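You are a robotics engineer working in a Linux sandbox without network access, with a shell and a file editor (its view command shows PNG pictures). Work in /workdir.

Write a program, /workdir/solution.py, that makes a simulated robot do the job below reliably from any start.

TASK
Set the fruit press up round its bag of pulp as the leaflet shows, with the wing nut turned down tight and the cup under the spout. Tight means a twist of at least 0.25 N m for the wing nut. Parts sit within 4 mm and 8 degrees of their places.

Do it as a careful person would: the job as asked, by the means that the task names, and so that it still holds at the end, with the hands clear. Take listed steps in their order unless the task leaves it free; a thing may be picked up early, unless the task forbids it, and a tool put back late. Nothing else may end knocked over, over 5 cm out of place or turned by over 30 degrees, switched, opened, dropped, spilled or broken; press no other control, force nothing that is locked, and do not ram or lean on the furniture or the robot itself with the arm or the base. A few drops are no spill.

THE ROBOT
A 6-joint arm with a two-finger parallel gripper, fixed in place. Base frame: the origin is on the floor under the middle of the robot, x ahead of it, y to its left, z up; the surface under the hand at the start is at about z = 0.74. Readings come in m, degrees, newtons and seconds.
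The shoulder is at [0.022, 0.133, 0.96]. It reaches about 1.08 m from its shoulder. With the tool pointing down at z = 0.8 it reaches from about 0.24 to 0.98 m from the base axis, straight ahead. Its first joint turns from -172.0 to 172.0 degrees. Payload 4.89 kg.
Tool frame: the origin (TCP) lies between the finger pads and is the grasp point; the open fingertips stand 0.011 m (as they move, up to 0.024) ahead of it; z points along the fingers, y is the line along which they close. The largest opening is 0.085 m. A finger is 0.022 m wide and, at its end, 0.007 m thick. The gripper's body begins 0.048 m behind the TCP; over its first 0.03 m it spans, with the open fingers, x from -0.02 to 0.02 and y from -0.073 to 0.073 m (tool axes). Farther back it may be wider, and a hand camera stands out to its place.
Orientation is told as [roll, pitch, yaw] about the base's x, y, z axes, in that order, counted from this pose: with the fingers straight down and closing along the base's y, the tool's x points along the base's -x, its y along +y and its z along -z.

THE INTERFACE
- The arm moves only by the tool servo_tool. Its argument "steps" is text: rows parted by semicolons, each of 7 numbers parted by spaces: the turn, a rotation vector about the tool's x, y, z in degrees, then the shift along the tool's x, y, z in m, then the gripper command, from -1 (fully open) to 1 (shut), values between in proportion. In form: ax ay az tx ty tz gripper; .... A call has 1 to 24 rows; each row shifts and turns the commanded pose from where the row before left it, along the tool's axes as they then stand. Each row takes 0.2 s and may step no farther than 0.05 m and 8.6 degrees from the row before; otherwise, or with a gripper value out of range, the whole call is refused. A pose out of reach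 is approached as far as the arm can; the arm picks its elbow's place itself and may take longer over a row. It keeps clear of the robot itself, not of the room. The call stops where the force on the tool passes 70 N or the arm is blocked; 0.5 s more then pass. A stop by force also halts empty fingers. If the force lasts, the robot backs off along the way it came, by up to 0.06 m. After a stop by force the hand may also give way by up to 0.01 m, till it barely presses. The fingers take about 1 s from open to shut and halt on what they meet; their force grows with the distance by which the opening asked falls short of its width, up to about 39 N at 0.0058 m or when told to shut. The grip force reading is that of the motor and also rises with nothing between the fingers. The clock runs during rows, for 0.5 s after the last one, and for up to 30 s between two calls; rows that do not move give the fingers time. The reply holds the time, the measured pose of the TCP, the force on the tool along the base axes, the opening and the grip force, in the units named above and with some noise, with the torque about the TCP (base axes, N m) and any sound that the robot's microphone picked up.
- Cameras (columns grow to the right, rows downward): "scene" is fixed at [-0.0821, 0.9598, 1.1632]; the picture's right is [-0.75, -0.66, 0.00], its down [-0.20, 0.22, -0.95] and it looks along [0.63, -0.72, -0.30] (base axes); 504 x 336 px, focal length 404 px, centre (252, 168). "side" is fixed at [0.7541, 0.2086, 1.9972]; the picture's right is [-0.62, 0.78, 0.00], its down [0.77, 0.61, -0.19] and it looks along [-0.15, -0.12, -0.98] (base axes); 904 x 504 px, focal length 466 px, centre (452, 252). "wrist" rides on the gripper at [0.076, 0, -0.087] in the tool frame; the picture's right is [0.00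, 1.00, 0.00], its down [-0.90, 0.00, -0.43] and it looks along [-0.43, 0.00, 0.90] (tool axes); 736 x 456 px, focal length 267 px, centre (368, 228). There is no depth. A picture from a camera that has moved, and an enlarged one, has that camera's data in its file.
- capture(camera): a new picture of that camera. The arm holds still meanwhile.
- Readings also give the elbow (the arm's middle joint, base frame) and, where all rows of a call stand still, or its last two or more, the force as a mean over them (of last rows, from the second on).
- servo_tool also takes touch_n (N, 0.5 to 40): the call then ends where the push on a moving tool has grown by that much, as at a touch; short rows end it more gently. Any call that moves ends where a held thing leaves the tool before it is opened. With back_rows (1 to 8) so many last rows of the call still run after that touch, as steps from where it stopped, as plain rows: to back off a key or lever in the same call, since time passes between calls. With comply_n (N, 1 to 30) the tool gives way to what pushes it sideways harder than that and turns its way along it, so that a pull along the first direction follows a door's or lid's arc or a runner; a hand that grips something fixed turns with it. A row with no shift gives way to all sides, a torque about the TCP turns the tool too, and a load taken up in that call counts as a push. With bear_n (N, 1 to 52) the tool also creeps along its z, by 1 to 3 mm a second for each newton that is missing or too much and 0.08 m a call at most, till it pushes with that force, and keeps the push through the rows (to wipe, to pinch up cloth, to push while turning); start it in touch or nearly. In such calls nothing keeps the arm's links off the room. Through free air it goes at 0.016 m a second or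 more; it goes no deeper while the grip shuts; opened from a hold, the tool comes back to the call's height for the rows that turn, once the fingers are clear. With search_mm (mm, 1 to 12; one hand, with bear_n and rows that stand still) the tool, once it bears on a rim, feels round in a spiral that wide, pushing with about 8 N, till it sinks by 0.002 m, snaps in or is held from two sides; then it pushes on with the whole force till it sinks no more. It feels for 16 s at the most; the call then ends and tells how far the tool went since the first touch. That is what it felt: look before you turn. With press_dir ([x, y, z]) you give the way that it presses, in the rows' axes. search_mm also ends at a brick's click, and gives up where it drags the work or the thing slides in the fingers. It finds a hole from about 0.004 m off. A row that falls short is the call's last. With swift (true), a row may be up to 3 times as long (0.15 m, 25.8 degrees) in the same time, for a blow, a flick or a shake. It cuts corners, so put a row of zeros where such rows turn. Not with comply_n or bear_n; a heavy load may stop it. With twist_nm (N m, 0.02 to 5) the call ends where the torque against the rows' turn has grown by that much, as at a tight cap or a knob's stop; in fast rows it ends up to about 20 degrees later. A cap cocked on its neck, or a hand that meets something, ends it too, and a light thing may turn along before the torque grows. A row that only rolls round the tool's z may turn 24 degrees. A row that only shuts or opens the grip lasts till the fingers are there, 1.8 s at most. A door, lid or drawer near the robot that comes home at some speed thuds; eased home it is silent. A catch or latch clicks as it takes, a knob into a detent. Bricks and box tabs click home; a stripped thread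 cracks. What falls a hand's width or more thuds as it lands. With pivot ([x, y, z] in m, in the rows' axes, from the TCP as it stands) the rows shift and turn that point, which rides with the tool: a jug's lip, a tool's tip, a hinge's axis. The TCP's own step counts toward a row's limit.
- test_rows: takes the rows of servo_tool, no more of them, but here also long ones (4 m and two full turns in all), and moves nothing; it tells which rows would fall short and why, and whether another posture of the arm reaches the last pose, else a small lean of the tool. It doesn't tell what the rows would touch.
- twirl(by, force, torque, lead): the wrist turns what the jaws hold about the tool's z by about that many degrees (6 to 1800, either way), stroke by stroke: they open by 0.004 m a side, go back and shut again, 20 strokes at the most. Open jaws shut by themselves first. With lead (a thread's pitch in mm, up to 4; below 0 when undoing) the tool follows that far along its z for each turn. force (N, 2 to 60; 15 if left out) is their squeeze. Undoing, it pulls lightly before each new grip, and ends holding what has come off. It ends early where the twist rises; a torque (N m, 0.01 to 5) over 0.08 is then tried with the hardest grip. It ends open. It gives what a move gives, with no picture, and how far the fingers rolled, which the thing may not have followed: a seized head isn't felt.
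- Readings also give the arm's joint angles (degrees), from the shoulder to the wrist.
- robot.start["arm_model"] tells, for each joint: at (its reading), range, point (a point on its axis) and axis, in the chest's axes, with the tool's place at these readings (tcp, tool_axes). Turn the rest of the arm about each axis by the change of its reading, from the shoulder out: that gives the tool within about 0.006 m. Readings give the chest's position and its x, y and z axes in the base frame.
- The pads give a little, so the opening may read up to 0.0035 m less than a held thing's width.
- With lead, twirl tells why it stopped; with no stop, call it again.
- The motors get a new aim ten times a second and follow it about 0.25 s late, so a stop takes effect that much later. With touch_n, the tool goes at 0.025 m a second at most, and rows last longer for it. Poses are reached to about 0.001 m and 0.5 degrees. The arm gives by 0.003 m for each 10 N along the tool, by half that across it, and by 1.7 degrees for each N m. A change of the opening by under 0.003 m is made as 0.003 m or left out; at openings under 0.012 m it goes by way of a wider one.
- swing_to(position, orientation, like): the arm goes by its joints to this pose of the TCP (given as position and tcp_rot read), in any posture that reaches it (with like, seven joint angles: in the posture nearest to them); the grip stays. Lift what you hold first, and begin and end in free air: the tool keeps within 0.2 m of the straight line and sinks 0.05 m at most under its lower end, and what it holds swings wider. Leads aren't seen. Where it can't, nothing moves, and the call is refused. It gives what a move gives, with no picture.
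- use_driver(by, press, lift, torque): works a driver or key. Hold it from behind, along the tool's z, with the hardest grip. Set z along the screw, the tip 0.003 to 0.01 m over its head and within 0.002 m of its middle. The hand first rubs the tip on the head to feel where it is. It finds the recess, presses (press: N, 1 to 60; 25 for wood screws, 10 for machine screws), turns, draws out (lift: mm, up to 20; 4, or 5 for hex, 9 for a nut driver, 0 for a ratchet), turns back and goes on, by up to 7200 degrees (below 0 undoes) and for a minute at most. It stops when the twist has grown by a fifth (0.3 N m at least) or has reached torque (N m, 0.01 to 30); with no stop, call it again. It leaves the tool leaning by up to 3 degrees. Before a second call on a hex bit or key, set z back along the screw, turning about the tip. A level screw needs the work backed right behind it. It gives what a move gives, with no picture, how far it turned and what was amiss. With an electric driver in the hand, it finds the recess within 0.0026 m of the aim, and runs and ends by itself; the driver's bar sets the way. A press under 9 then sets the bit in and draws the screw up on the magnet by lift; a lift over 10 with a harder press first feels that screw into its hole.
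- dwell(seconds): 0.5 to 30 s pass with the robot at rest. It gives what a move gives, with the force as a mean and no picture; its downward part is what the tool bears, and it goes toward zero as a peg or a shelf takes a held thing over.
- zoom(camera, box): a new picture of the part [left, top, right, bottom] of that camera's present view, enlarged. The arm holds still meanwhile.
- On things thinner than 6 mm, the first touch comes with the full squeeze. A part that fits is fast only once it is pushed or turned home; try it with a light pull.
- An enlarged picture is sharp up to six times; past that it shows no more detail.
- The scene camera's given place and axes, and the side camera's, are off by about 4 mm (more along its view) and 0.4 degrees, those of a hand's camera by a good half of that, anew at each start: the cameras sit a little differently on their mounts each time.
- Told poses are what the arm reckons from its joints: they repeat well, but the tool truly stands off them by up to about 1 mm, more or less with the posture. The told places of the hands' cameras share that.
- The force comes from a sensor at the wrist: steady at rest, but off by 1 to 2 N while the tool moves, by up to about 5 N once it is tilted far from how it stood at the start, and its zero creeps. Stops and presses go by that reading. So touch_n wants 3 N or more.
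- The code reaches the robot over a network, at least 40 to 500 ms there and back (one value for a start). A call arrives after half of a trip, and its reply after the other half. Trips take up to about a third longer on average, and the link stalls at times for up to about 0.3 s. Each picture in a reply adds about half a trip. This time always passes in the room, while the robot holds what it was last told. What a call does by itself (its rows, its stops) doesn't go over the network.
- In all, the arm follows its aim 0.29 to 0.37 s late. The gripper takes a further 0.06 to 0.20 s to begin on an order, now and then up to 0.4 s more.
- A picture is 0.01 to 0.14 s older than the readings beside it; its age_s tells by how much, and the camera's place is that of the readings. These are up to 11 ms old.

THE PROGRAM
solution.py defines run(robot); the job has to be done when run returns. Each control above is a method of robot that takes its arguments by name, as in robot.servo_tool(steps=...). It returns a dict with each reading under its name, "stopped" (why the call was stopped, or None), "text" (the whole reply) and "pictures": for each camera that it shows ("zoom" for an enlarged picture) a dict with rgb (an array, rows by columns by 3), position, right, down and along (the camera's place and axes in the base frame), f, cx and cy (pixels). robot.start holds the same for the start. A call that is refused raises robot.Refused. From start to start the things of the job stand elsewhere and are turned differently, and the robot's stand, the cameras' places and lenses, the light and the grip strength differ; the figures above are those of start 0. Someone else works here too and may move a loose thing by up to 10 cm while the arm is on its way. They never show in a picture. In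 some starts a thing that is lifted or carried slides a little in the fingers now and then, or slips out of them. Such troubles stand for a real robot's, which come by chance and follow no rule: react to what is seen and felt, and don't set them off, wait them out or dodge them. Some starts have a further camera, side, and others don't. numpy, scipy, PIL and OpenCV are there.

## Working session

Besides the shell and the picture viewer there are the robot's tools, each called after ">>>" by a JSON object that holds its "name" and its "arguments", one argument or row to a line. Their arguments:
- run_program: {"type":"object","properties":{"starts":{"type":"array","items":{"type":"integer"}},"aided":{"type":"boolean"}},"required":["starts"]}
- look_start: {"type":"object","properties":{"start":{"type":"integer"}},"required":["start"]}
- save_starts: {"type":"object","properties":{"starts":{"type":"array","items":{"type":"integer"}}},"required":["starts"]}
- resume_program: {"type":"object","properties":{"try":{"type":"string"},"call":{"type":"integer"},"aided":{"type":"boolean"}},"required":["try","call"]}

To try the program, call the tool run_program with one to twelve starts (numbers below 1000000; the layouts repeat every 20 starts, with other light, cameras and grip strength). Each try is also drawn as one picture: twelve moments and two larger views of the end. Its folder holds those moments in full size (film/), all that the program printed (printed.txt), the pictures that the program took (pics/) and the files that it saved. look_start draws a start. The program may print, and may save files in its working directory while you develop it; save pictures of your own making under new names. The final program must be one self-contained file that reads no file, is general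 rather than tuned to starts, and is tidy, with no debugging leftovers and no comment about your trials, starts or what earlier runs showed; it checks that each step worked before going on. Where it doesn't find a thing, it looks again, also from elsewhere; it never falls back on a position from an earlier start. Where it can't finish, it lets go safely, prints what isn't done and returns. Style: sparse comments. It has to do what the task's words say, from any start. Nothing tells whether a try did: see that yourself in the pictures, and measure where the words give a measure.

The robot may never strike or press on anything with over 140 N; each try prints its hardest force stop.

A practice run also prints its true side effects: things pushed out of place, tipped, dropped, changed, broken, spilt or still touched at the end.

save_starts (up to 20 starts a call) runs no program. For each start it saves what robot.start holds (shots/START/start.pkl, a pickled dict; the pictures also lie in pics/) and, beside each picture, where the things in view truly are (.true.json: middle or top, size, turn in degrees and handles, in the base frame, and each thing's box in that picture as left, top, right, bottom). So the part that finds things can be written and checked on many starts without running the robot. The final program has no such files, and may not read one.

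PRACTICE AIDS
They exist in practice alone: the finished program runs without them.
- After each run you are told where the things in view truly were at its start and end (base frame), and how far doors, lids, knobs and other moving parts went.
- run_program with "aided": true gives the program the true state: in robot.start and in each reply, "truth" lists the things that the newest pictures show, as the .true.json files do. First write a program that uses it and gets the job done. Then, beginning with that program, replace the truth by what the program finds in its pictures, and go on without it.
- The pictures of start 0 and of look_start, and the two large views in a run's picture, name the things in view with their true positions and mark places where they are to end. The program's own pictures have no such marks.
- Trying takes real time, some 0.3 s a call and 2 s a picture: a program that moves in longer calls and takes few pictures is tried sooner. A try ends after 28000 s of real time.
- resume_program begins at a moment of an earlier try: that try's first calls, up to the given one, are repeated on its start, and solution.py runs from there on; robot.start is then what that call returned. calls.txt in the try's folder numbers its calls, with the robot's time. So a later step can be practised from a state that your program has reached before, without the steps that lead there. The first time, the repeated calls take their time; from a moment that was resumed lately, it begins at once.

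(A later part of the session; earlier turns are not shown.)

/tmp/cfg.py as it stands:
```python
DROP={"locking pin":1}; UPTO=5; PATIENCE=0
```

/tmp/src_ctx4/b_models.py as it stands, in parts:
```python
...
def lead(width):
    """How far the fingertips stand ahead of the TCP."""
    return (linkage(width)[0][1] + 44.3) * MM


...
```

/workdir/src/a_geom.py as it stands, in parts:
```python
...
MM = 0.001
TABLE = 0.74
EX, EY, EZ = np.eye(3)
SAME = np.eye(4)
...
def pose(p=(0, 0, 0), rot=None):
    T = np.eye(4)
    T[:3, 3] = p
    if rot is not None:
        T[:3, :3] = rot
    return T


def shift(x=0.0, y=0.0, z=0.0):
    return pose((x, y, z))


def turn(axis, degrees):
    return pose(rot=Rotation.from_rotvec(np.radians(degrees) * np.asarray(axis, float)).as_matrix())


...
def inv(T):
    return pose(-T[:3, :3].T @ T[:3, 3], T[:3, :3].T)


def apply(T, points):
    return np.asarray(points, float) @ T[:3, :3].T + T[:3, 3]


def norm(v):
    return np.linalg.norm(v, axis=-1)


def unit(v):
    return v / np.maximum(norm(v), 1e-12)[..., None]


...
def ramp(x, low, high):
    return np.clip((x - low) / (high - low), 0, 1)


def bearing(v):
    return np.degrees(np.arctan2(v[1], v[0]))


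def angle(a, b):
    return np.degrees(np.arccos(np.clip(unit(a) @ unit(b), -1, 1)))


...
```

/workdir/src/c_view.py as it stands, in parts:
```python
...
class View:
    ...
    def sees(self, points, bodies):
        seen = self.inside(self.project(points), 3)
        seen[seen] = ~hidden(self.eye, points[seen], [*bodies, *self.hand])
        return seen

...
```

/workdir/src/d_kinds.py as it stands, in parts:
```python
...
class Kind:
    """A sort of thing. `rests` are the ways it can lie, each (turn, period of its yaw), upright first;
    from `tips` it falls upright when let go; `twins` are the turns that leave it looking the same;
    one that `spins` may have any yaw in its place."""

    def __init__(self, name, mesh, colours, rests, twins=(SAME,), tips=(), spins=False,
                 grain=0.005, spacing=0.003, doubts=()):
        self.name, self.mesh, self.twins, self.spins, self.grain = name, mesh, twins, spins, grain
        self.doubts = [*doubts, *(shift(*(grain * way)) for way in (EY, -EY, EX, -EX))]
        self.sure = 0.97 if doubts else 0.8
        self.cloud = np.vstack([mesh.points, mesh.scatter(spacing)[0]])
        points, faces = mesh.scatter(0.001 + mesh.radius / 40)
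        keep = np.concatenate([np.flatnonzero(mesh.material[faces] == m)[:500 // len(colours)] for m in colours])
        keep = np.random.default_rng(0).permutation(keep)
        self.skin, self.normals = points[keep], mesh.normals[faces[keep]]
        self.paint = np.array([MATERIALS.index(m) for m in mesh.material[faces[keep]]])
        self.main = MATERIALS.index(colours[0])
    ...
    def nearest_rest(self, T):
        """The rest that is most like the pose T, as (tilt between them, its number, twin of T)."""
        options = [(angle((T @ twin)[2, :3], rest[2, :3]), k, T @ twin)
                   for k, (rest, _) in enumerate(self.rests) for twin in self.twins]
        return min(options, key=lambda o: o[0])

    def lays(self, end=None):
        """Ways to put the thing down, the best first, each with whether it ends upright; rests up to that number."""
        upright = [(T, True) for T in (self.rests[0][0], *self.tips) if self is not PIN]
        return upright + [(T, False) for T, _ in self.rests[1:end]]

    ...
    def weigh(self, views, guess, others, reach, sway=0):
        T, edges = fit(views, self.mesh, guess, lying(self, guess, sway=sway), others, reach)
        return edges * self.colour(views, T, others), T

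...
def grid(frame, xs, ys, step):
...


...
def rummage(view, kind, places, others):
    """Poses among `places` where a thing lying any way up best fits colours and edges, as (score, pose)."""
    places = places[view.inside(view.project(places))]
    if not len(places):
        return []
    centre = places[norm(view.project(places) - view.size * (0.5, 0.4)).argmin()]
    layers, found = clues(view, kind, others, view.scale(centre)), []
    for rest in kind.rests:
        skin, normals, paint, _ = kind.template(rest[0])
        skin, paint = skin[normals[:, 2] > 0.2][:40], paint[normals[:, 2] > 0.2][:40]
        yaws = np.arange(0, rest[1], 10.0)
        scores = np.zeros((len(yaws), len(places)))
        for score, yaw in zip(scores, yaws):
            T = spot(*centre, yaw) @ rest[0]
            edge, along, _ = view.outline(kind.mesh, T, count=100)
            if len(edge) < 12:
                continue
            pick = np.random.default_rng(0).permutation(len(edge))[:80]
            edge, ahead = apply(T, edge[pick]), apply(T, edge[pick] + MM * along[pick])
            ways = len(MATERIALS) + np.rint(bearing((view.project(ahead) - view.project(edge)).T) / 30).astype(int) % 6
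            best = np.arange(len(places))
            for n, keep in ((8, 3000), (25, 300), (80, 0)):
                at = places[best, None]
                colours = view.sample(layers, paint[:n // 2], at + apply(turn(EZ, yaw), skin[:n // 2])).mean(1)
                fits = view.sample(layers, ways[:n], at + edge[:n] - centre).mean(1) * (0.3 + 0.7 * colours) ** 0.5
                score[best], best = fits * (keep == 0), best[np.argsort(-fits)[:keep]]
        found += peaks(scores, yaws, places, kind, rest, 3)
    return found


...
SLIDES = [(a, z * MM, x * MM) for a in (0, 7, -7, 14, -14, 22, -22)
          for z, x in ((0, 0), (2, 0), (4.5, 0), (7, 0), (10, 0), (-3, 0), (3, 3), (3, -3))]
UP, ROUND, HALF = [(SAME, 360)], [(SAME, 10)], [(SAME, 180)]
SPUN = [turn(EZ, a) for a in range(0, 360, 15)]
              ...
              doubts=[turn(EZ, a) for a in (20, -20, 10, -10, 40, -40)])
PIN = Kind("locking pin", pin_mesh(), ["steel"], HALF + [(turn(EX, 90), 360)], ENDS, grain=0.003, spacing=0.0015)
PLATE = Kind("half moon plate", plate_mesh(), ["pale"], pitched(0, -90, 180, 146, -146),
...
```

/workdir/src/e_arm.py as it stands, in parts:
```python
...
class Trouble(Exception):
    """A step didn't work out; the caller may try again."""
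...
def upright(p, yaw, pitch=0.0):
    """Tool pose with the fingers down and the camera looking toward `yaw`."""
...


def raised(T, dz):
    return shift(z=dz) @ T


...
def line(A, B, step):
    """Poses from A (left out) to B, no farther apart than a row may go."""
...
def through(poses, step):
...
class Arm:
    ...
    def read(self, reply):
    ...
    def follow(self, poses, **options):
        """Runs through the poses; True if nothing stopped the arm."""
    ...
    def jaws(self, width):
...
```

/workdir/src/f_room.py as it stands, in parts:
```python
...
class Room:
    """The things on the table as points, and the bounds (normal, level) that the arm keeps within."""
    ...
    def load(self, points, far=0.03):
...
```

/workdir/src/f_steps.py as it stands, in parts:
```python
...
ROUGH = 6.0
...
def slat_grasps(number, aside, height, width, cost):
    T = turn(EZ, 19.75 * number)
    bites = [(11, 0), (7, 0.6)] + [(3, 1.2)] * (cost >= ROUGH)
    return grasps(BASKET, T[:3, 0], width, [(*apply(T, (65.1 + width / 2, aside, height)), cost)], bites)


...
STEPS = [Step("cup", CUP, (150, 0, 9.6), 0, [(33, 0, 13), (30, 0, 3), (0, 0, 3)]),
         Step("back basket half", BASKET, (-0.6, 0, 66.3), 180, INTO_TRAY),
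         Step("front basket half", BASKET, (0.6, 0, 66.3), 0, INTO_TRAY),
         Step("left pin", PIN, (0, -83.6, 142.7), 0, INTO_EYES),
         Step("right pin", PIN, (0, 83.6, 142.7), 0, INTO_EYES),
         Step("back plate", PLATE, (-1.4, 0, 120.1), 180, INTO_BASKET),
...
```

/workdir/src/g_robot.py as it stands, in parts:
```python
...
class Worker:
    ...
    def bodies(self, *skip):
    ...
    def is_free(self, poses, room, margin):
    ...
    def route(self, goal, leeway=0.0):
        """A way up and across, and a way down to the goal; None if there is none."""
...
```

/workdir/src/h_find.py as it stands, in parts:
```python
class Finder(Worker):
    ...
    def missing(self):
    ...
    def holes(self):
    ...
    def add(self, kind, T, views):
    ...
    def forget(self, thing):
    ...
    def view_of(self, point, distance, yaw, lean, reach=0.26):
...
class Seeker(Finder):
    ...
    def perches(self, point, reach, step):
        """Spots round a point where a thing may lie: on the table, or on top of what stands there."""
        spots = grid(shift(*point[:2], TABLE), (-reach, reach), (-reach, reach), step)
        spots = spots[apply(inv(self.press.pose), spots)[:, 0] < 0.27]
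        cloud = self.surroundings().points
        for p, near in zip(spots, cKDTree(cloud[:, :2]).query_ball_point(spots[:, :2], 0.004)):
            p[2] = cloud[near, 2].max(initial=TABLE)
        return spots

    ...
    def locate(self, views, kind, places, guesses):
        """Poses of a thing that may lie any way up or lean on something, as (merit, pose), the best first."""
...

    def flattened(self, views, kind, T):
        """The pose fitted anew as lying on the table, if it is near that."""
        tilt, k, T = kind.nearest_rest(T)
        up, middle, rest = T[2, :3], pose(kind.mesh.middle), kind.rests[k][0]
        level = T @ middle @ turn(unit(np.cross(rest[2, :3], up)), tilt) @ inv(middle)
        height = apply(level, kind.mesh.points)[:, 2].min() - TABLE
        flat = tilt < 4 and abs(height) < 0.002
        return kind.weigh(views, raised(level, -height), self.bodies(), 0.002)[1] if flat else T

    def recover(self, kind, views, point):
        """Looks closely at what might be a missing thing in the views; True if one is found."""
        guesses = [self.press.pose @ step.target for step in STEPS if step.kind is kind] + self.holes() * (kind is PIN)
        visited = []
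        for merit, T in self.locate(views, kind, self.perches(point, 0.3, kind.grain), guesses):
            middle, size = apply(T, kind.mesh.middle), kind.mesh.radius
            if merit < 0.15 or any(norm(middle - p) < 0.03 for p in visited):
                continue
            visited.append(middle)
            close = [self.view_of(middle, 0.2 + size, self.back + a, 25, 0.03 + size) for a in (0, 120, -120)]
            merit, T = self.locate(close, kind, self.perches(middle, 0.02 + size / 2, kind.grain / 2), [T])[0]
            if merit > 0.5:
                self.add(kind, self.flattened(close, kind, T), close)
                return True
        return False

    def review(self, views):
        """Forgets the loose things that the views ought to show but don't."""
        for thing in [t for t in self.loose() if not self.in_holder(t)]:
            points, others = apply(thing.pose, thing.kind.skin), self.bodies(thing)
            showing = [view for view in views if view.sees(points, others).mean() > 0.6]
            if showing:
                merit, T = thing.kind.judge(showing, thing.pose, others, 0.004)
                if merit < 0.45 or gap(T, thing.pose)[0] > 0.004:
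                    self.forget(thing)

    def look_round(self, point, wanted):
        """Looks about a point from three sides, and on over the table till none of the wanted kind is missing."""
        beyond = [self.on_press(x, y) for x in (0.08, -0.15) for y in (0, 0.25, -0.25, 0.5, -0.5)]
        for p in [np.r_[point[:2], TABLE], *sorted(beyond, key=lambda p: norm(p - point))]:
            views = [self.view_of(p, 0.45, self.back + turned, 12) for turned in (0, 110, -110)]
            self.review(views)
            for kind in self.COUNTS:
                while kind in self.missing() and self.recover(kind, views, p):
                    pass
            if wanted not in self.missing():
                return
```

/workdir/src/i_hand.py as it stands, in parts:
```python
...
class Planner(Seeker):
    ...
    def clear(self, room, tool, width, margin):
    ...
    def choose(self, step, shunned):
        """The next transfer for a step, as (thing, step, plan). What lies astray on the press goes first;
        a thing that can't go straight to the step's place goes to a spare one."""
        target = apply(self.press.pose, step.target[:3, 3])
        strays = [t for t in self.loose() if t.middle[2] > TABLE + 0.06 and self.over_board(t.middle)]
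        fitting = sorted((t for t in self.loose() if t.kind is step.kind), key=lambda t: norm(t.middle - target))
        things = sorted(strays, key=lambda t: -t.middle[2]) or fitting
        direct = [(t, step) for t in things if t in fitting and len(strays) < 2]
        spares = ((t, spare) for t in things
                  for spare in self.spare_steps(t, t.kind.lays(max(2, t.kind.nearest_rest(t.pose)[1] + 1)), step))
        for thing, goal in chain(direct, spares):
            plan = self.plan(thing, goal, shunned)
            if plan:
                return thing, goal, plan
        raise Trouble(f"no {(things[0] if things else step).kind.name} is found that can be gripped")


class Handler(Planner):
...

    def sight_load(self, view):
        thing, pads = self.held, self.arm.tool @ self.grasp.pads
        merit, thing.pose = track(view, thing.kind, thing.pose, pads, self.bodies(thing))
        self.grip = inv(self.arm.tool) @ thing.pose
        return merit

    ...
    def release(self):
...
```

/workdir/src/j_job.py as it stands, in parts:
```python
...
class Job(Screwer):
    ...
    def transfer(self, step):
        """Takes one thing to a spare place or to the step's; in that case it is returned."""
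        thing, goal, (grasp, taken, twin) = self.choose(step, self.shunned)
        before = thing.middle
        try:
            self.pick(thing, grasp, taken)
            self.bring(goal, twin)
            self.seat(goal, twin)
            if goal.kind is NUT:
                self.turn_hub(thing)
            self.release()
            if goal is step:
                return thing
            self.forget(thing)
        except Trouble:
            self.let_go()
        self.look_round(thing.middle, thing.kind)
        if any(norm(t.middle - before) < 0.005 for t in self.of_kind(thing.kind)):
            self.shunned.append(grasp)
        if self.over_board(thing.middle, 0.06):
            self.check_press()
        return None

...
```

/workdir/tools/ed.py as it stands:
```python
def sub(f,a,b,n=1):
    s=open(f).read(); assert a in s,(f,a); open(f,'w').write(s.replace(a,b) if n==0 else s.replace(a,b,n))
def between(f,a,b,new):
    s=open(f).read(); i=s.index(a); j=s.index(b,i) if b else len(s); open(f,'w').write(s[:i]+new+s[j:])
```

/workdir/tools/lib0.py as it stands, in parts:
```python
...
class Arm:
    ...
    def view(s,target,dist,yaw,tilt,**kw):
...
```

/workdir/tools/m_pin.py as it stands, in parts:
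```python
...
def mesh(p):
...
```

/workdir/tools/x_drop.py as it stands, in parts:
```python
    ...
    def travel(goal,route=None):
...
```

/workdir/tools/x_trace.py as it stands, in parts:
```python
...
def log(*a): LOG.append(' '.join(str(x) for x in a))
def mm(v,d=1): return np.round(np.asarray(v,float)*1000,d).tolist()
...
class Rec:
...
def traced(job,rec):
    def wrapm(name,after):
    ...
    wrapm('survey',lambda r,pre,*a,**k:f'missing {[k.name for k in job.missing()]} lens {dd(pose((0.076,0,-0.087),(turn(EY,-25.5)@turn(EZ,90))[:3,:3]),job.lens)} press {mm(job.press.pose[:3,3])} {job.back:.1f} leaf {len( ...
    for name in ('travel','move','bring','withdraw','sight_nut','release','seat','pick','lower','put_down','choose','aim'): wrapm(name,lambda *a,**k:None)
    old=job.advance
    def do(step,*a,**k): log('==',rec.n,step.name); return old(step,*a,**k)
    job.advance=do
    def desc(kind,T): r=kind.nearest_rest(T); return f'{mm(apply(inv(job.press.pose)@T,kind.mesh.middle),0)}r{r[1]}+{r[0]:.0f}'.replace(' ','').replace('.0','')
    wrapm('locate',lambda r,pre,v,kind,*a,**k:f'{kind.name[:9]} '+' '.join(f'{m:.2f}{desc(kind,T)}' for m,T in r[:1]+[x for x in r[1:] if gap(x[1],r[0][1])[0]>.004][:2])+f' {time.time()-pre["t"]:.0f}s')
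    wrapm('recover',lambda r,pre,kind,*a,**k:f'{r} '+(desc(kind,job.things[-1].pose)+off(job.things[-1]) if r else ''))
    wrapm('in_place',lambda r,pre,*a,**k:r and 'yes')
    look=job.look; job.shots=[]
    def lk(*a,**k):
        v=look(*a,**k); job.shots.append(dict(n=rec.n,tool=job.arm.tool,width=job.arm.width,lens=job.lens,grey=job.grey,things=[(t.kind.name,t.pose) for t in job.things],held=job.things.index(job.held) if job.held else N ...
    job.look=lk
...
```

```bash
cd /workdir; for r in runs/01[3-8]*; do [ -f $r/log.txt ] && awk -v r=$r '/==/{s=$0} /DROP/{d=1} /left the tool/{if(!d)print r, s; d=0}' $r/log.txt; done | sed -E 's/== [0-9]+ //' | awk '{k=$NF; c[k]++} END{for(k in c)print k,c[k]}'; cat tools/dev.py; cat tools/pins.py; cat tools/planmock.py
```

```text
washer 6
block 16
nut 12
half 2
plate 4
pin 3
cup 2
disc 4
import sys,pickle,json,glob,time,os
sys.path.insert(0,'/workdir/tools')
for f in sorted(glob.glob('/workdir/src/*.py')): exec(compile(open(f).read(),f,'exec'))
from tri import load
from mont import mont
np.set_printoptions(precision=4,suppress=True,linewidth=160)
KINDS={'basket half':BASKET,'locking pin':PIN,'half moon plate':PLATE,'press block':BLOCK,'pressure disc':DISC,'thrust washer':WASHER,'enamel cup':CUP,'wing nut':NUT,'pin holder':HOLDER}
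def truepose(t):
    k=KINDS[t['name']]; x,y,z=t['centre']; z0=t['foot_top_z'][0]
    if k is BASKET: return k,spot(x,y,z0,t['yaw']+90)@shift(-0.0385)
    if k is PLATE: return k,spot(x,y,z0,t['yaw']+90)@shift(-0.031)
    if k is PIN: return k,spot(x,y,z0+0.019,t['yaw']+90)
    return k,spot(x,y,z0,t['yaw'])
def draw(v,bodies,s=1,others=True):
    im=cv2.resize(np.clip(v.smooth[:,:,::-1],0,255).astype(np.uint8),None,fx=s,fy=s,interpolation=cv2.INTER_CUBIC)
    for i,(m,T) in enumerate(bodies):
        p,a,r=v.outline(m,T,bodies[:i]+bodies[i+1:] if others else (),count=900)
        for q in (v.project(apply(T,p))+0.5)*s-0.5: cv2.circle(im,(int(q[0]*16),int(q[1]*16)),6,(0,255,0),-1,cv2.LINE_AA,4)
    return im
BY={k.name:k for k in [*KINDS.values(),PRESS,LEAFLET]}
def shots(run):
    d=pickle.load(open(f'/workdir/runs/{run}/rec.pkl','rb')); fs=sorted((f for f in glob.glob(f'/workdir/runs/{run}/pics/*.png') if not os.path.basename(f).startswith('000')),key=lambda f:int(os.path.basename(f).split('_')[0]))
    out={}
    for s,f in zip(d['shots'],fs): s['file']=f; out[s['n']]=s
    return out,d
L0=pose((0.076,0,-0.087),(turn(EY,-25.5)@turn(EZ,90))[:3,:3])
def viewof(s,lens=None):
    p=load(s['file'])
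    if lens is None: lens=s['lens'] if 'lens' in s else inv(s['tool'])@camera_of(p)@s['mount']
    return View(p,s['tool'],s['width'],lens,s['grey'])
def bodiesof(s): return [(BY[n].mesh,T) for n,T in s['things']]
# pins.py run:n[:kind] ... : the three close views before call n, cropped on the found and on the true thing
exec(open('/workdir/tools/dev.py').read())
def crop(v,p,body=None,size=190,half=.035):
    k=size/(2*half*v.scale(p)); c=v.project(p); M=np.array([[k,0,size/2-k*c[0]],[0,k,size/2-k*c[1]]]); im=cv2.warpAffine(np.clip(v.smooth[...,::-1],0,255).astype(np.uint8),M,(size,size),flags=cv2.INTER_CUBIC)
    if body:
        for q in v.project(apply(body[1],v.outline(*body,count=60)[0]))@M[:,:2].T+M[:,2]: cv2.circle(im,(int(q[0]),int(q[1])),1,(0,255,0),-1)
    return im
if __name__=='__main__':
  rowsout=[]
  for a in sys.argv[1:]:
    run,n=a.split(':'); n=int(n); S,d=shots(run); vs=[viewof(S[m]) for m in sorted(S) if m<=n][-3:]; after=[m for m in S if m>n]
    th=S[min(after)]['things'] if after else d['things']; T=[T for nm,T in th if nm=='locking pin'][-1]
    tr=[x for c in d['calls'][:n][-30:] for x in c[2].get('truth') or [] if x['name']=='locking pin' and x['tilt']>20]
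    p=np.array(tr[-1]['centre']) if tr else None
    rowsout.append(np.hstack([crop(v,apply(T,PIN.mesh.middle),(PIN.mesh,T)) for v in vs]+[crop(v,p) if p is not None else np.zeros((190,190,3),np.uint8) for v in vs]))
  cv2.imwrite('/workdir/v/m.png',np.vstack(rowsout))
# planmock.py kind:rest:n[:where] : planning only, with true places; a part of that kind lies in that rest at random spots
exec(open('/workdir/tools/dev.py').read()); exec(open('/workdir/tools/mock.py').read()); exec(compile(open('/workdir/tools/x_trace.py').read(),'x_trace','exec'))
Mock.shot_=Mock.shot; Mock.shot=lambda s,box=None: dict(rgb=np.zeros((456,736,3),np.uint8),position=(s.tool@s.lens)[:3,3],right=(s.tool@s.lens)[:3,0],down=(s.tool@s.lens)[:3,1],along=(s.tool@s.lens)[:3,2],f=266.6,cx=368,cy=228)
class Seer(Job):
    def sync(s):
        s.things=[]
        for t in s.m.things: u=Thing(t.kind,t.pose.copy()); u.step=t.step; u.true=t; s.things.append(u)
        s.press=s.things[0]
    def recheck(s,t): return True
    def sight(s,step): s.held.pose=s.m.held.pose; s.grip=inv(s.arm.tool)@s.held.pose if gap(s.grip,inv(s.arm.tool)@s.held.pose)[1]<5 else s.grip; return s.press.pose@step.target
    def look_round(s,p,*a): s.go_see(np.r_[p[:2],TABLE],.3,s.back,12); s.sync()
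    def check_press(s): pass
    def inspect(s,things):
        for t in things: t.true.step=t.step
    def screw_down(s,*a): return True
def trial(k,kind,r,seed,where,verbose=False):
    rng=np.random.default_rng(seed); LOG.clear(); t0=time.time(); m=Mock(k); rec=Rec(m); job=Seer(rec); job.m=m; traced(job,rec)
    pts=apply(inv(m.P),np.vstack([apply(t.pose,t.kind.mesh.points) for t in m.things]))
    for way in (-EX,EY,-EY): n=m.P[:3,:3]@way; job.bounds.append((n,n@m.P[:3,3]+max((pts@way).max()+.1,.4)))
    last=max(i for i,s in enumerate(STEPS) if s.kind is kind)
    for st in STEPS[:last]:
        t=next(t for t in m.things if t.kind is st.kind and not t.step); t.pose=m.P@st.target; t.step=st
    t=next(t for t in m.things if t.kind is kind and not t.step); job.sync(); room=Room([u for u in m.things if u is not t],[])
    for reach in np.linspace(.05,.3,900):
        T=spot(*((t.middle+(m.P[:3,3]-t.middle)*rng.random())[:2]+rng.uniform(-reach,reach,2)),.74,rng.uniform(0,360))@kind.rests[r][0]
        ob=job.over_board(apply(T,kind.cloud))
        if ob.all(): T=raised(T,.0096)
        elif ob.any(): continue
        if room.load(apply(raised(T,.0),kind.cloud[apply(T,kind.cloud)[:,2]>.7545 if ob.all() else slice(None)]) if not ob.all() else apply(raised(T,.006),kind.cloud))>.004 and apply(inv(m.P)@T,kind.cloud)[:,0].max()<.235 and norm(apply(inv(m.P)@T,kind.mesh.middle)[:2])>.06 and (where!='t' or not ob.any()): break
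    t.pose=T; job.sync(); at=mm(apply(inv(m.P),t.middle),0); err=''
    try:
        for n in range(6):
            if STEPS[last] in job.undone(): job.advance(STEPS[last])
    except Trouble as e: err=str(e)
    ok=STEPS[last] not in job.undone()
    plans=[l.split('plan ')[1].replace('.0','').replace(', ',',') if 'plan' in l else '!'+l.split('Trouble')[1][:40] for l in LOG if ('plan' in l and 'none' not in l) or '!' in l]
    return ok,f'{k}/{seed} {at} yaw{bearing((inv(m.P)@T)[:3,1]):.0f} {time.time()-t0:.0f}s '+' | '.join(plans)[:330],job,m
if __name__=='__main__':
  for a in sys.argv[1:]:
    name,r,n,*w=a.split(':'); kind=next(v for nm,v in BY.items() if name in nm and v not in(HOLDER,PRESS)); w=w[0] if w else ''
    res=[trial((7*i+3)%20,kind,int(r),i,w)[:2] for i in range(int(n))]
    print('#',kind.name,r,sum(o for o,_ in res),'/',n); 
    for i,(o,l) in enumerate(res):
        if not o or i==0 or '!' in l: print('  ',o,l,flush=True)
```

```bash
cd /workdir; bash tools/ev.sh 019_start1 019_start2 019_start3 019_start4 019_start5 019_start7 019_start9 019_start11 | cut -c1-420
```

```text
## 019_start1
== 87 left pin | w21.8 at[0,0,20] bite5 lean 0/0 | DROP 16/55 at [-145,135] low 20 | found [-149,172,4]r1+6T[0,2,-1]tilt90
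== 126 left pin | w21.8 at[0,0,20] bite5 lean 0/0
== 148 right pin | ! 148 choose no locking pin is found that can be gripped
 def do(step,*a,**k): log('==',rec.n,step.name); return old(step,*a,**k)
## 019_start2
== 89 left pin | w21.8 at[0,0,20] bite5 lean 0/0 | DROP 38/45 at [44,-30] low 172 | found [34,-86,82]r0+4T[60,-55,41]tilt90
== 147 left pin | w21.8 at[0,5,15] bite0 lean 37/37 | ! 154 pick the locking pin isn't in the fingers | found [22,69,102]r0+14T[47,100,21]tilt90
== 198 left pin | ! 198 choose no locking pin is found that can be gripped
 def do(step,*a,**k): log('==',rec.n,step.name); return old(step,*a,**k)
## 019_start3
== 89 left pin | w21.8 at[0,0,20] bite5 lean 0/0 | DROP 42/46 at [-0,-84] low 172 | 100 thud | 101 thud | found [35,-81,80]r0+16T[-135,-296,-51]tilt0
== 158 left pin | w21.8 at[0,-4,15] bite0 lean 30/25 | ! 166 pick the locking pin isn't in the fingers | found [37,-81,81]r0+2T[-133,-295,-52]tilt0
== 210 left pin | w21.8 at[0,7,15] bite0 lean 39/37 | ! 218 pick the locking pin isn't in the fingers | found [8,59,127]r0+23T[-162,-155,-98]tilt0
== 251 left pin | ! 251 choose no locking pin is found that can be gripped
 def do(step,*a,**k): log('==',rec.n,step.name); return old(step,*a,**k)
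## 019_start4
== 88 left pin | w21.8 at[0,0,20] bite5 lean 0/0 | DROP 5/41 at [162,150] low 44 | found [71,85,12]r1+4T[-0,-0,1]tilt90
== 131 left pin | w21.8 at[0,5,11] bite0 lean 28/65
== 152 right pin | w21.8 at[0,0,20] bite5 lean 0/0 | DROP 12/40 at [122,172] low 32 | found [108,181,13]r1+8T[-0,0,-0]tilt90
== 196 right pin | ! 196 choose no locking pin is found that can be gripped
 def do(step,*a,**k): log('==',rec.n,step.name); return old(step,*a,**k)
## 019_start5
== 51 back basket half | w10.1 at[70,0,78] bite11 lean 20/20 | ! 66 move the arm stopped in row 11: the force on the tool changed by as much as was aske | 70 LEFT z 227.3 | found [-286,16,36]r1+0T[1,-1,-1]tilt90
== 98 back basket half | w10.1 at[70,0,78] bite11 lean 20/20
== 117 front basket half | SPARE w10.1 at[13,69,10] bite11 lean 11/11 | 143 review gone ['pressure disc'] | found [-41,-319,36]r1+0T[0,-0,-1]tilt90 | found [139,-467,9]r0+0T[1,-0,-0]tilt0
== 167 front basket half | SPARE w7.8 at[9,-68,38] bite7 lean 38/53 | 195 review gone ['pressure disc'] | found [-39,-321,44]r0+0T[0,-1,0]tilt0 | found [139,-467,9]r0+0T[1,-0,0]tilt0
== 219 front basket half | w10.1 at[70,0,78] bite11 lean 20/20 | ! 223 pick the basket half has moved | 235 review gone ['pressure disc'] | found [49,-343,44]r0+0T[0,-2,0]tilt0 | found [139,-467,9]r0+0T[1,-0,0]tilt0
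== 259 front basket half | w10.1 at[70,0,78] bite11 lean 20/20
== 278 left pin | w21.8 at[0,0,20] bite5 lean 0/0 | DROP 16/41 at [-179,65] low 20 | found [-170,33,3]r1+0T[-0,0,-0]tilt90
== 317 left pin | w21.8 at[0,-6,15] bite0 lean 45/45 | 329 LEFT z 76.1 | 341 review gone ['pressure disc'] | found [-142,-134,3]r1+0T[1,-0,0]tilt90
== 365 left pin | w21.8 at[0,-3,15] bite0 lean 25/65 | 374 LEFT z 71.3 | found [-93,-168,3]r1+0T[-0,0,-0]tilt90
== 399 left pin | w21.8 at[0,0,20] bite5 lean 0/0
== 420 right pin | SPARE w21.8 at[0,3,15] bite0 lean 10/10 | DROP 20/33 at [-52,-206] low 20 | found [139,-467,9]r0+0T[1,-0,0]tilt0 | found [-68,-198,3]r1+0T[-1,-1,0]tilt90
== 482 right pin | w21.8 at[0,-4,15] bite0 lean 30/60 |END
## 019_start7
== 90 left pin | w21.8 at[0,0,20] bite5 lean 0/0 | DROP 11/37 at [-69,139] low 20 | found [-51,133,2]r1+4T[-2,0,1]tilt90
== 134 left pin | w21.8 at[0,0,20] bite5 lean 0/0
== 155 right pin | ! 155 choose no locking pin is found that can be gripped
 def do(step,*a,**k): log('==',rec.n,step.name); return old(step,*a,**k)
## 019_start9
== 94 left pin | w21.8 at[0,0,20] bite5 lean 30/30 | DROP 17/51 at [-153,172] low 60 | 121 review gone ['press block'] | found [-111,313,10]r0+0T[0,-0,0]tilt0 | found [-130,317,15]r1+54T[-0,0,-1]tilt98
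== 152 left pin | w21.8 at[0,0,20] bite5 lean 20/20 | 161 LEFT z 93.1 | found [30,61,88]r0+22T[-154,-169,-59]tilt0
== 185 left pin | ! 185 choose no locking pin is found that can be gripped
 def do(step,*a,**k): log('==',rec.n,step.name); return old(step,*a,**k)
## 019_start11
== 91 left pin | w21.8 at[0,0,20] bite5 lean 0/0 | DROP 34/47 at [50,67] low 172 | 102 thud | found [-204,295,23]r0+31T[-253,230,66]tilt9
== 147 left pin | w21.8 at[0,0,20] bite5 lean 0/0
== 167 right pin | ! 167 choose no locking pin is found that can be gripped
 def do(step,*a,**k): log('==',rec.n,step.name); return old(step,*a,**k)
```

```bash
cd /workdir; cp -r src /tmp/src_ctx7; python3 - <<'EOF'
exec(open('tools/ed.py').read())
f='src/d_kinds.py'
sub(f,'''    one that `spins` may have any yaw in its place."""

    def __init__(self, name, mesh, colours, rests, twins=(SAME,), tips=(), spins=False,
                 grain=0.005, spacing=0.003, doubts=()):
        self.name, self.mesh, self.twins, self.spins, self.grain = name, mesh, twins, spins, grain
''','''    one that `spins` may have any yaw in its place; one that `topples` is upright only in a hole."""

    def __init__(self, name, mesh, colours, rests, twins=(SAME,), tips=(), spins=False, topples=False,
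                 grain=0.005, spacing=0.003, doubts=()):
        self.name, self.mesh, self.twins, self.grain = name, mesh, twins, grain
        self.spins, self.topples = spins, topples
''')
sub(f,"if self is not PIN]","if not self.topples]")
sub(f,"    for rest in kind.rests:\n        skin","    for rest in kind.rests[kind.topples:]:\n        skin")
sub(f,'''ENDS, grain=0.003, spacing=0.0015)''','''ENDS, topples=True,
           grain=0.003, spacing=0.0015)''')
sub(f,"for z, x in ((0, 0), (2, 0), (4.5, 0), (7, 0), (10, 0), (-3, 0), (3, 3), (3, -3))]",
      "for z, x in [(z, 0) for z in (0, 2, 4.5, 7, 10, -3, 14, 18, 22)] + [(3, 3), (3, -3)]]")
f='src/f_steps.py'
sub(f,"bites = [(11, 0), (7, 0.6)] + [(3, 1.2)] * (cost >= ROUGH)","bites = [(11, 0), (7, 0.6), (3, 1.2)] if cost >= ROUGH else [(17, 0), (11, 0.4), (7, 1)]")
f='src/h_find.py'
between(f,"    def flattened(","    def recover(",'''    def flattened(self, views, kind, T):
        """The pose fitted anew as lying flat on the table or on what is under it, if that fits about as well."""
        others = self.bodies()
        tilt, k, T = kind.nearest_rest(T)
        middle = pose(kind.mesh.middle)
        flat = T @ middle @ turn(unit(np.cross(kind.rests[k][0][2, :3], T[2, :3])), tilt) @ inv(middle)
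        under = [TABLE, TABLE + BOARD, *self.perches(apply(T, kind.mesh.middle), 0, 1)[:, 2]]
        rise = min(np.array(under) - apply(flat, kind.mesh.points)[:, 2].min(), key=abs)
        if tilt > 14 or abs(rise) > 0.004:
            return T
        merit, flat = kind.weigh(views, raised(flat, rise), others, 0.003)
        return flat if merit > kind.weigh(views, T, others, 0.001)[0] - 0.1 else T

''')
between(f,"    def recover(","    def review(",'''    def recover(self, kind, views, places, visited):
        """Looks closely at what might be a missing thing in the views; True if one is found."""
        guesses = [self.press.pose @ step.target for step in STEPS if step.kind is kind] + self.holes() * (kind is PIN)
        for merit, T in self.locate(views, kind, places, guesses):
            middle, size = apply(T, kind.mesh.middle), kind.mesh.radius
            if merit < 0.15 or any(other is kind and norm(middle - p) < 0.025 for other, p in visited):
                continue
            close = [self.view_of(middle, 0.2 + size, self.back + a, 25, 0.03 + size) for a in (0, 120, -120)]
            merit, T = self.locate(close, kind, self.perches(middle, 0.02 + size / 2, kind.grain / 2), [T])[0]
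            if merit > (0.57 if kind is PIN else 0.5):
                self.add(kind, self.flattened(close, kind, T), close)
                return True
            visited.append((kind, middle))
        return False

''')
sub(f,"showing = [view for view in views if view.sees(points, others).mean() > 0.6]","showing = [v for v in views if v.sees(points, others).mean() > 0.6 and angle(v.eye - thing.middle, EZ) < 45]")
between(f,"    def look_round(",None,'''    def look_round(self, point, wanted):
        """Looks about a point from three sides, and on over the table till none of the wanted kind is missing."""
        stride, reach = (0.16, 0.13) if wanted is PIN else (0.25, 0.26)
        beyond, visited = grid(self.press.pose, (-0.17, 0.12), (-0.49, 0.49), stride), []
        for p in [np.r_[point[:2], TABLE], *sorted(beyond, key=lambda p: norm(p - point))]:
            views = [self.view_of(p, 0.45, self.back + turned, 12, reach) for turned in (0, 110, -110)]
            self.review(views)
            for kind in self.COUNTS:
                while kind in self.missing() and self.recover(kind, views, self.perches(p, reach + 0.04, kind.grain), visited):
                    pass
            if wanted not in self.missing():
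                return


''')
sub(f,"spots)[:, 0] < 0.27]","spots)[:, 0] < 0.25]")
sub('src/a_geom.py',"TABLE = 0.74\n","TABLE, BOARD = 0.74, 0.0096\n")
EOF
grep -n "table" -i start0/pics/000_scene.json | head -3; python3 - <<'EOF'
import pickle
print(open('/workdir/tools/mock.py').read()[:1500])
EOF
```

```text
# kinematic stand-in for the robot with a flat renderer: catches plain mistakes and tests planning offline
COL=dict(red=(150,35,35),brown=(125,87,62),slat=(160,115,76),pale=(190,149,98),brass=(170,135,45),pulp=(195,175,125),black=(45,45,45),blue=(110,115,150),white=(190,190,190),steel=(215,215,220),paper=(190,190,188),print=(110,70,50))
class Mock:
    class Refused(Exception): pass
    def __init__(s,k):
        lay=pickle.load(open('/workdir/tools/layouts.pkl','rb'))[k%20]; st=pickle.load(open(f'/workdir/shots/{k}/start.pkl','rb'))
        by={x.name:x for x in KINDS.values()}; s.P=lay['press']
        s.things=[Thing(PRESS,s.P),Thing(LEAFLET,s.P@spot(-.23,.36,0,-10))]+[Thing(by[n],T) for n,T in lay['parts']]
        s.start=st; s.arm=Arm(s); s.tool=s.arm.forward(s.arm.joints)[0]; s.q=s.arm.joints; s.w=.0853; s.held=None; s.t=0; s.calls=0; s.pics=0; s.hook=None; s.worst=(1,'')
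        s.lens=pose((0.076,0,-0.087),(turn(EY,-25.5)@turn(EZ,90))[:3,:3]); s.nut=0
        s.start={**st,**s.reply(None),'pictures':{'wrist':s.shot()}}
    def reply(s,stop):
        j=np.zeros(7); j[s.arm.used]=s.q
        return {'position':s.tool[:3,3].copy(),'tcp_rot':Rotation.from_matrix((s.tool@DOWN)[:3,:3]).as_euler('xyz',degrees=True),'width':s.w,'force':[0,0,0],'moment':[0,0,max(0,getattr(s,'crank',0)-60)*.02],'joint angles':j,'stopped':stop,'clock':s.t,'grip_force':0,'text':''}
    def shot(s,box=(0,0,736,456)):
        s.pics+=1; C=s.tool@s.lens; z=min(736/(box[2]-box[0]),456/(box[3]-box[1]
```

```bash
cd /workdir; python3 - <<'EOF'
exec(open('tools/ed.py').read())
f='src/i_hand.py'
sub(f,'''        """The next transfer for a step, as (thing, step, plan). What lies astray on the press goes first;
        a thing that can't go straight to the step's place goes to a spare one."""''','''        """The next transfer for a step, as (thing, step, plan); no plan if the thing can't be gripped.
        What lies astray on the press goes first, and what can't go straight to its place goes to a spare one."""''')
sub(f,'''        direct = [(t, step) for t in things if t in fitting and len(strays) < 2]
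''','''        if not things:
            raise Trouble(f"no {step.kind.name} is found")
        direct = [(t, step) for t in things if t in fitting and len(strays) < 2]
''')
sub(f,'''        raise Trouble(f"no {(things[0] if things else step).kind.name} is found that can be gripped")
''','''        return things[0], step, None
''')
sub(f,'''    def sight_load(self, view):''','''    def drag(self, thing):
        """Draws a flat thing that is hemmed in into the open, under the shut fingertips."""
        arm, room, points = self.arm, Room(self.others(thing), self.bounds), apply(thing.pose, thing.kind.cloud)
        top = points[points[:, 2] > points[:, 2].max() - 0.002].mean(0)

        def crowding(way):
            gaps = [room.load(points + k * way + 0.002 * EZ) for k in np.linspace(0.1, 1, 10)]
            return 2 * ramp(apply(inv(self.press.pose), top + way)[0], 0.1, 0.2) - np.log(np.add(gaps, MM)).mean()

        ways = sorted((0.05 * T[:3, 0] for T in SPUN), key=crowding)[:4] if top[2] < TABLE + 0.04 else []
        arm.jaws(0)
        for lean, way, yaw in product((0, 25, 50), ways, sorted(range(-150, 180, 30), key=abs)):
            tool = upright(top, bearing(top) + yaw, lean) @ shift(0.011 * (lean > 0), 0, -lead(0))
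            path = [raised(tool, 0.03), tool, pose(way) @ tool, pose(way + 0.03 * EZ) @ tool]
            if self.is_free(through(path, 0.01), room, 0.0015) and self.route(path[0]):
                self.travel(path[0])
                self.trail = [path[0]]
                arm.follow(line(arm.tool, raised(tool, -0.004), 0.003), touch_n=3)
                arm.follow(line(arm.tool, pose(way) @ arm.tool, 0.003), bear_n=6, press_dir=(-arm.tool[2, :3]).tolist())
                return self.release()
        raise Trouble(f"the {thing.kind.name} can't be gripped where it lies")

    def sight_load(self, view):''')
f='src/j_job.py'
sub(f,'''        thing, goal, (grasp, taken, twin) = self.choose(step, self.shunned)
        before = thing.middle
''','''        thing, goal, plan = self.choose(step, self.shunned)
        if not plan:
            self.drag(thing)
            self.forget(thing)
            self.shunned.clear()
            return self.look_round(thing.middle, thing.kind)
        before, (grasp, taken, twin) = thing.middle, plan
''')
sub('tools/x_trace.py',"    wrapm('in_place',","    wrapm('drag',lambda r,pre,t,*a,**k:'DRAG '+str([(c[2]['force'],mm(c[2]['position'])) for c in rec.calls[-3:-1]]))\n    wrapm('in_place',")
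sub('tools/ev.sh',"-e DROP","-e DROP -e DRAG")
EOF
sed -n 1,200p tools/runmock.py; grep -n "x_trace\|def do" tools/ev.sh; echo 'DROP={"locking pin":1}; UPTO=5; PATIENCE=1' > /tmp/cfg.py; python3 tools/build.py tools/x_trace.py /tmp/cfg.py tools/x_drop.py; export OMP_NUM_THREADS=1; timeout 500 python3 tools/runmock.py 3 2>&1 | tail -8 | cut -c1-300
```

```text
exec(open('/workdir/tools/dev.py').read()); exec(open('/workdir/tools/mock.py').read()); exec(compile(open('/workdir/tools/x_trace.py').read(),'x_trace','exec'))
for k in map(int,sys.argv[1:]):
    os.makedirs(f'/tmp/mock{k}',exist_ok=True); os.chdir(f'/tmp/mock{k}'); LOG.clear(); t0=time.time(); m=Mock(k); job=run(m)
    print(k,f'done {sum(bool(t.step) for t in job.things)} t{m.t:.0f} calls{m.calls} pics{m.pics} real{time.time()-t0:.0f}',m.worst,flush=True)
troubles: 0
3 done 14 t633 calls273 pics75 real196 (np.float64(-0.0035), 'wing nut', 264)
```

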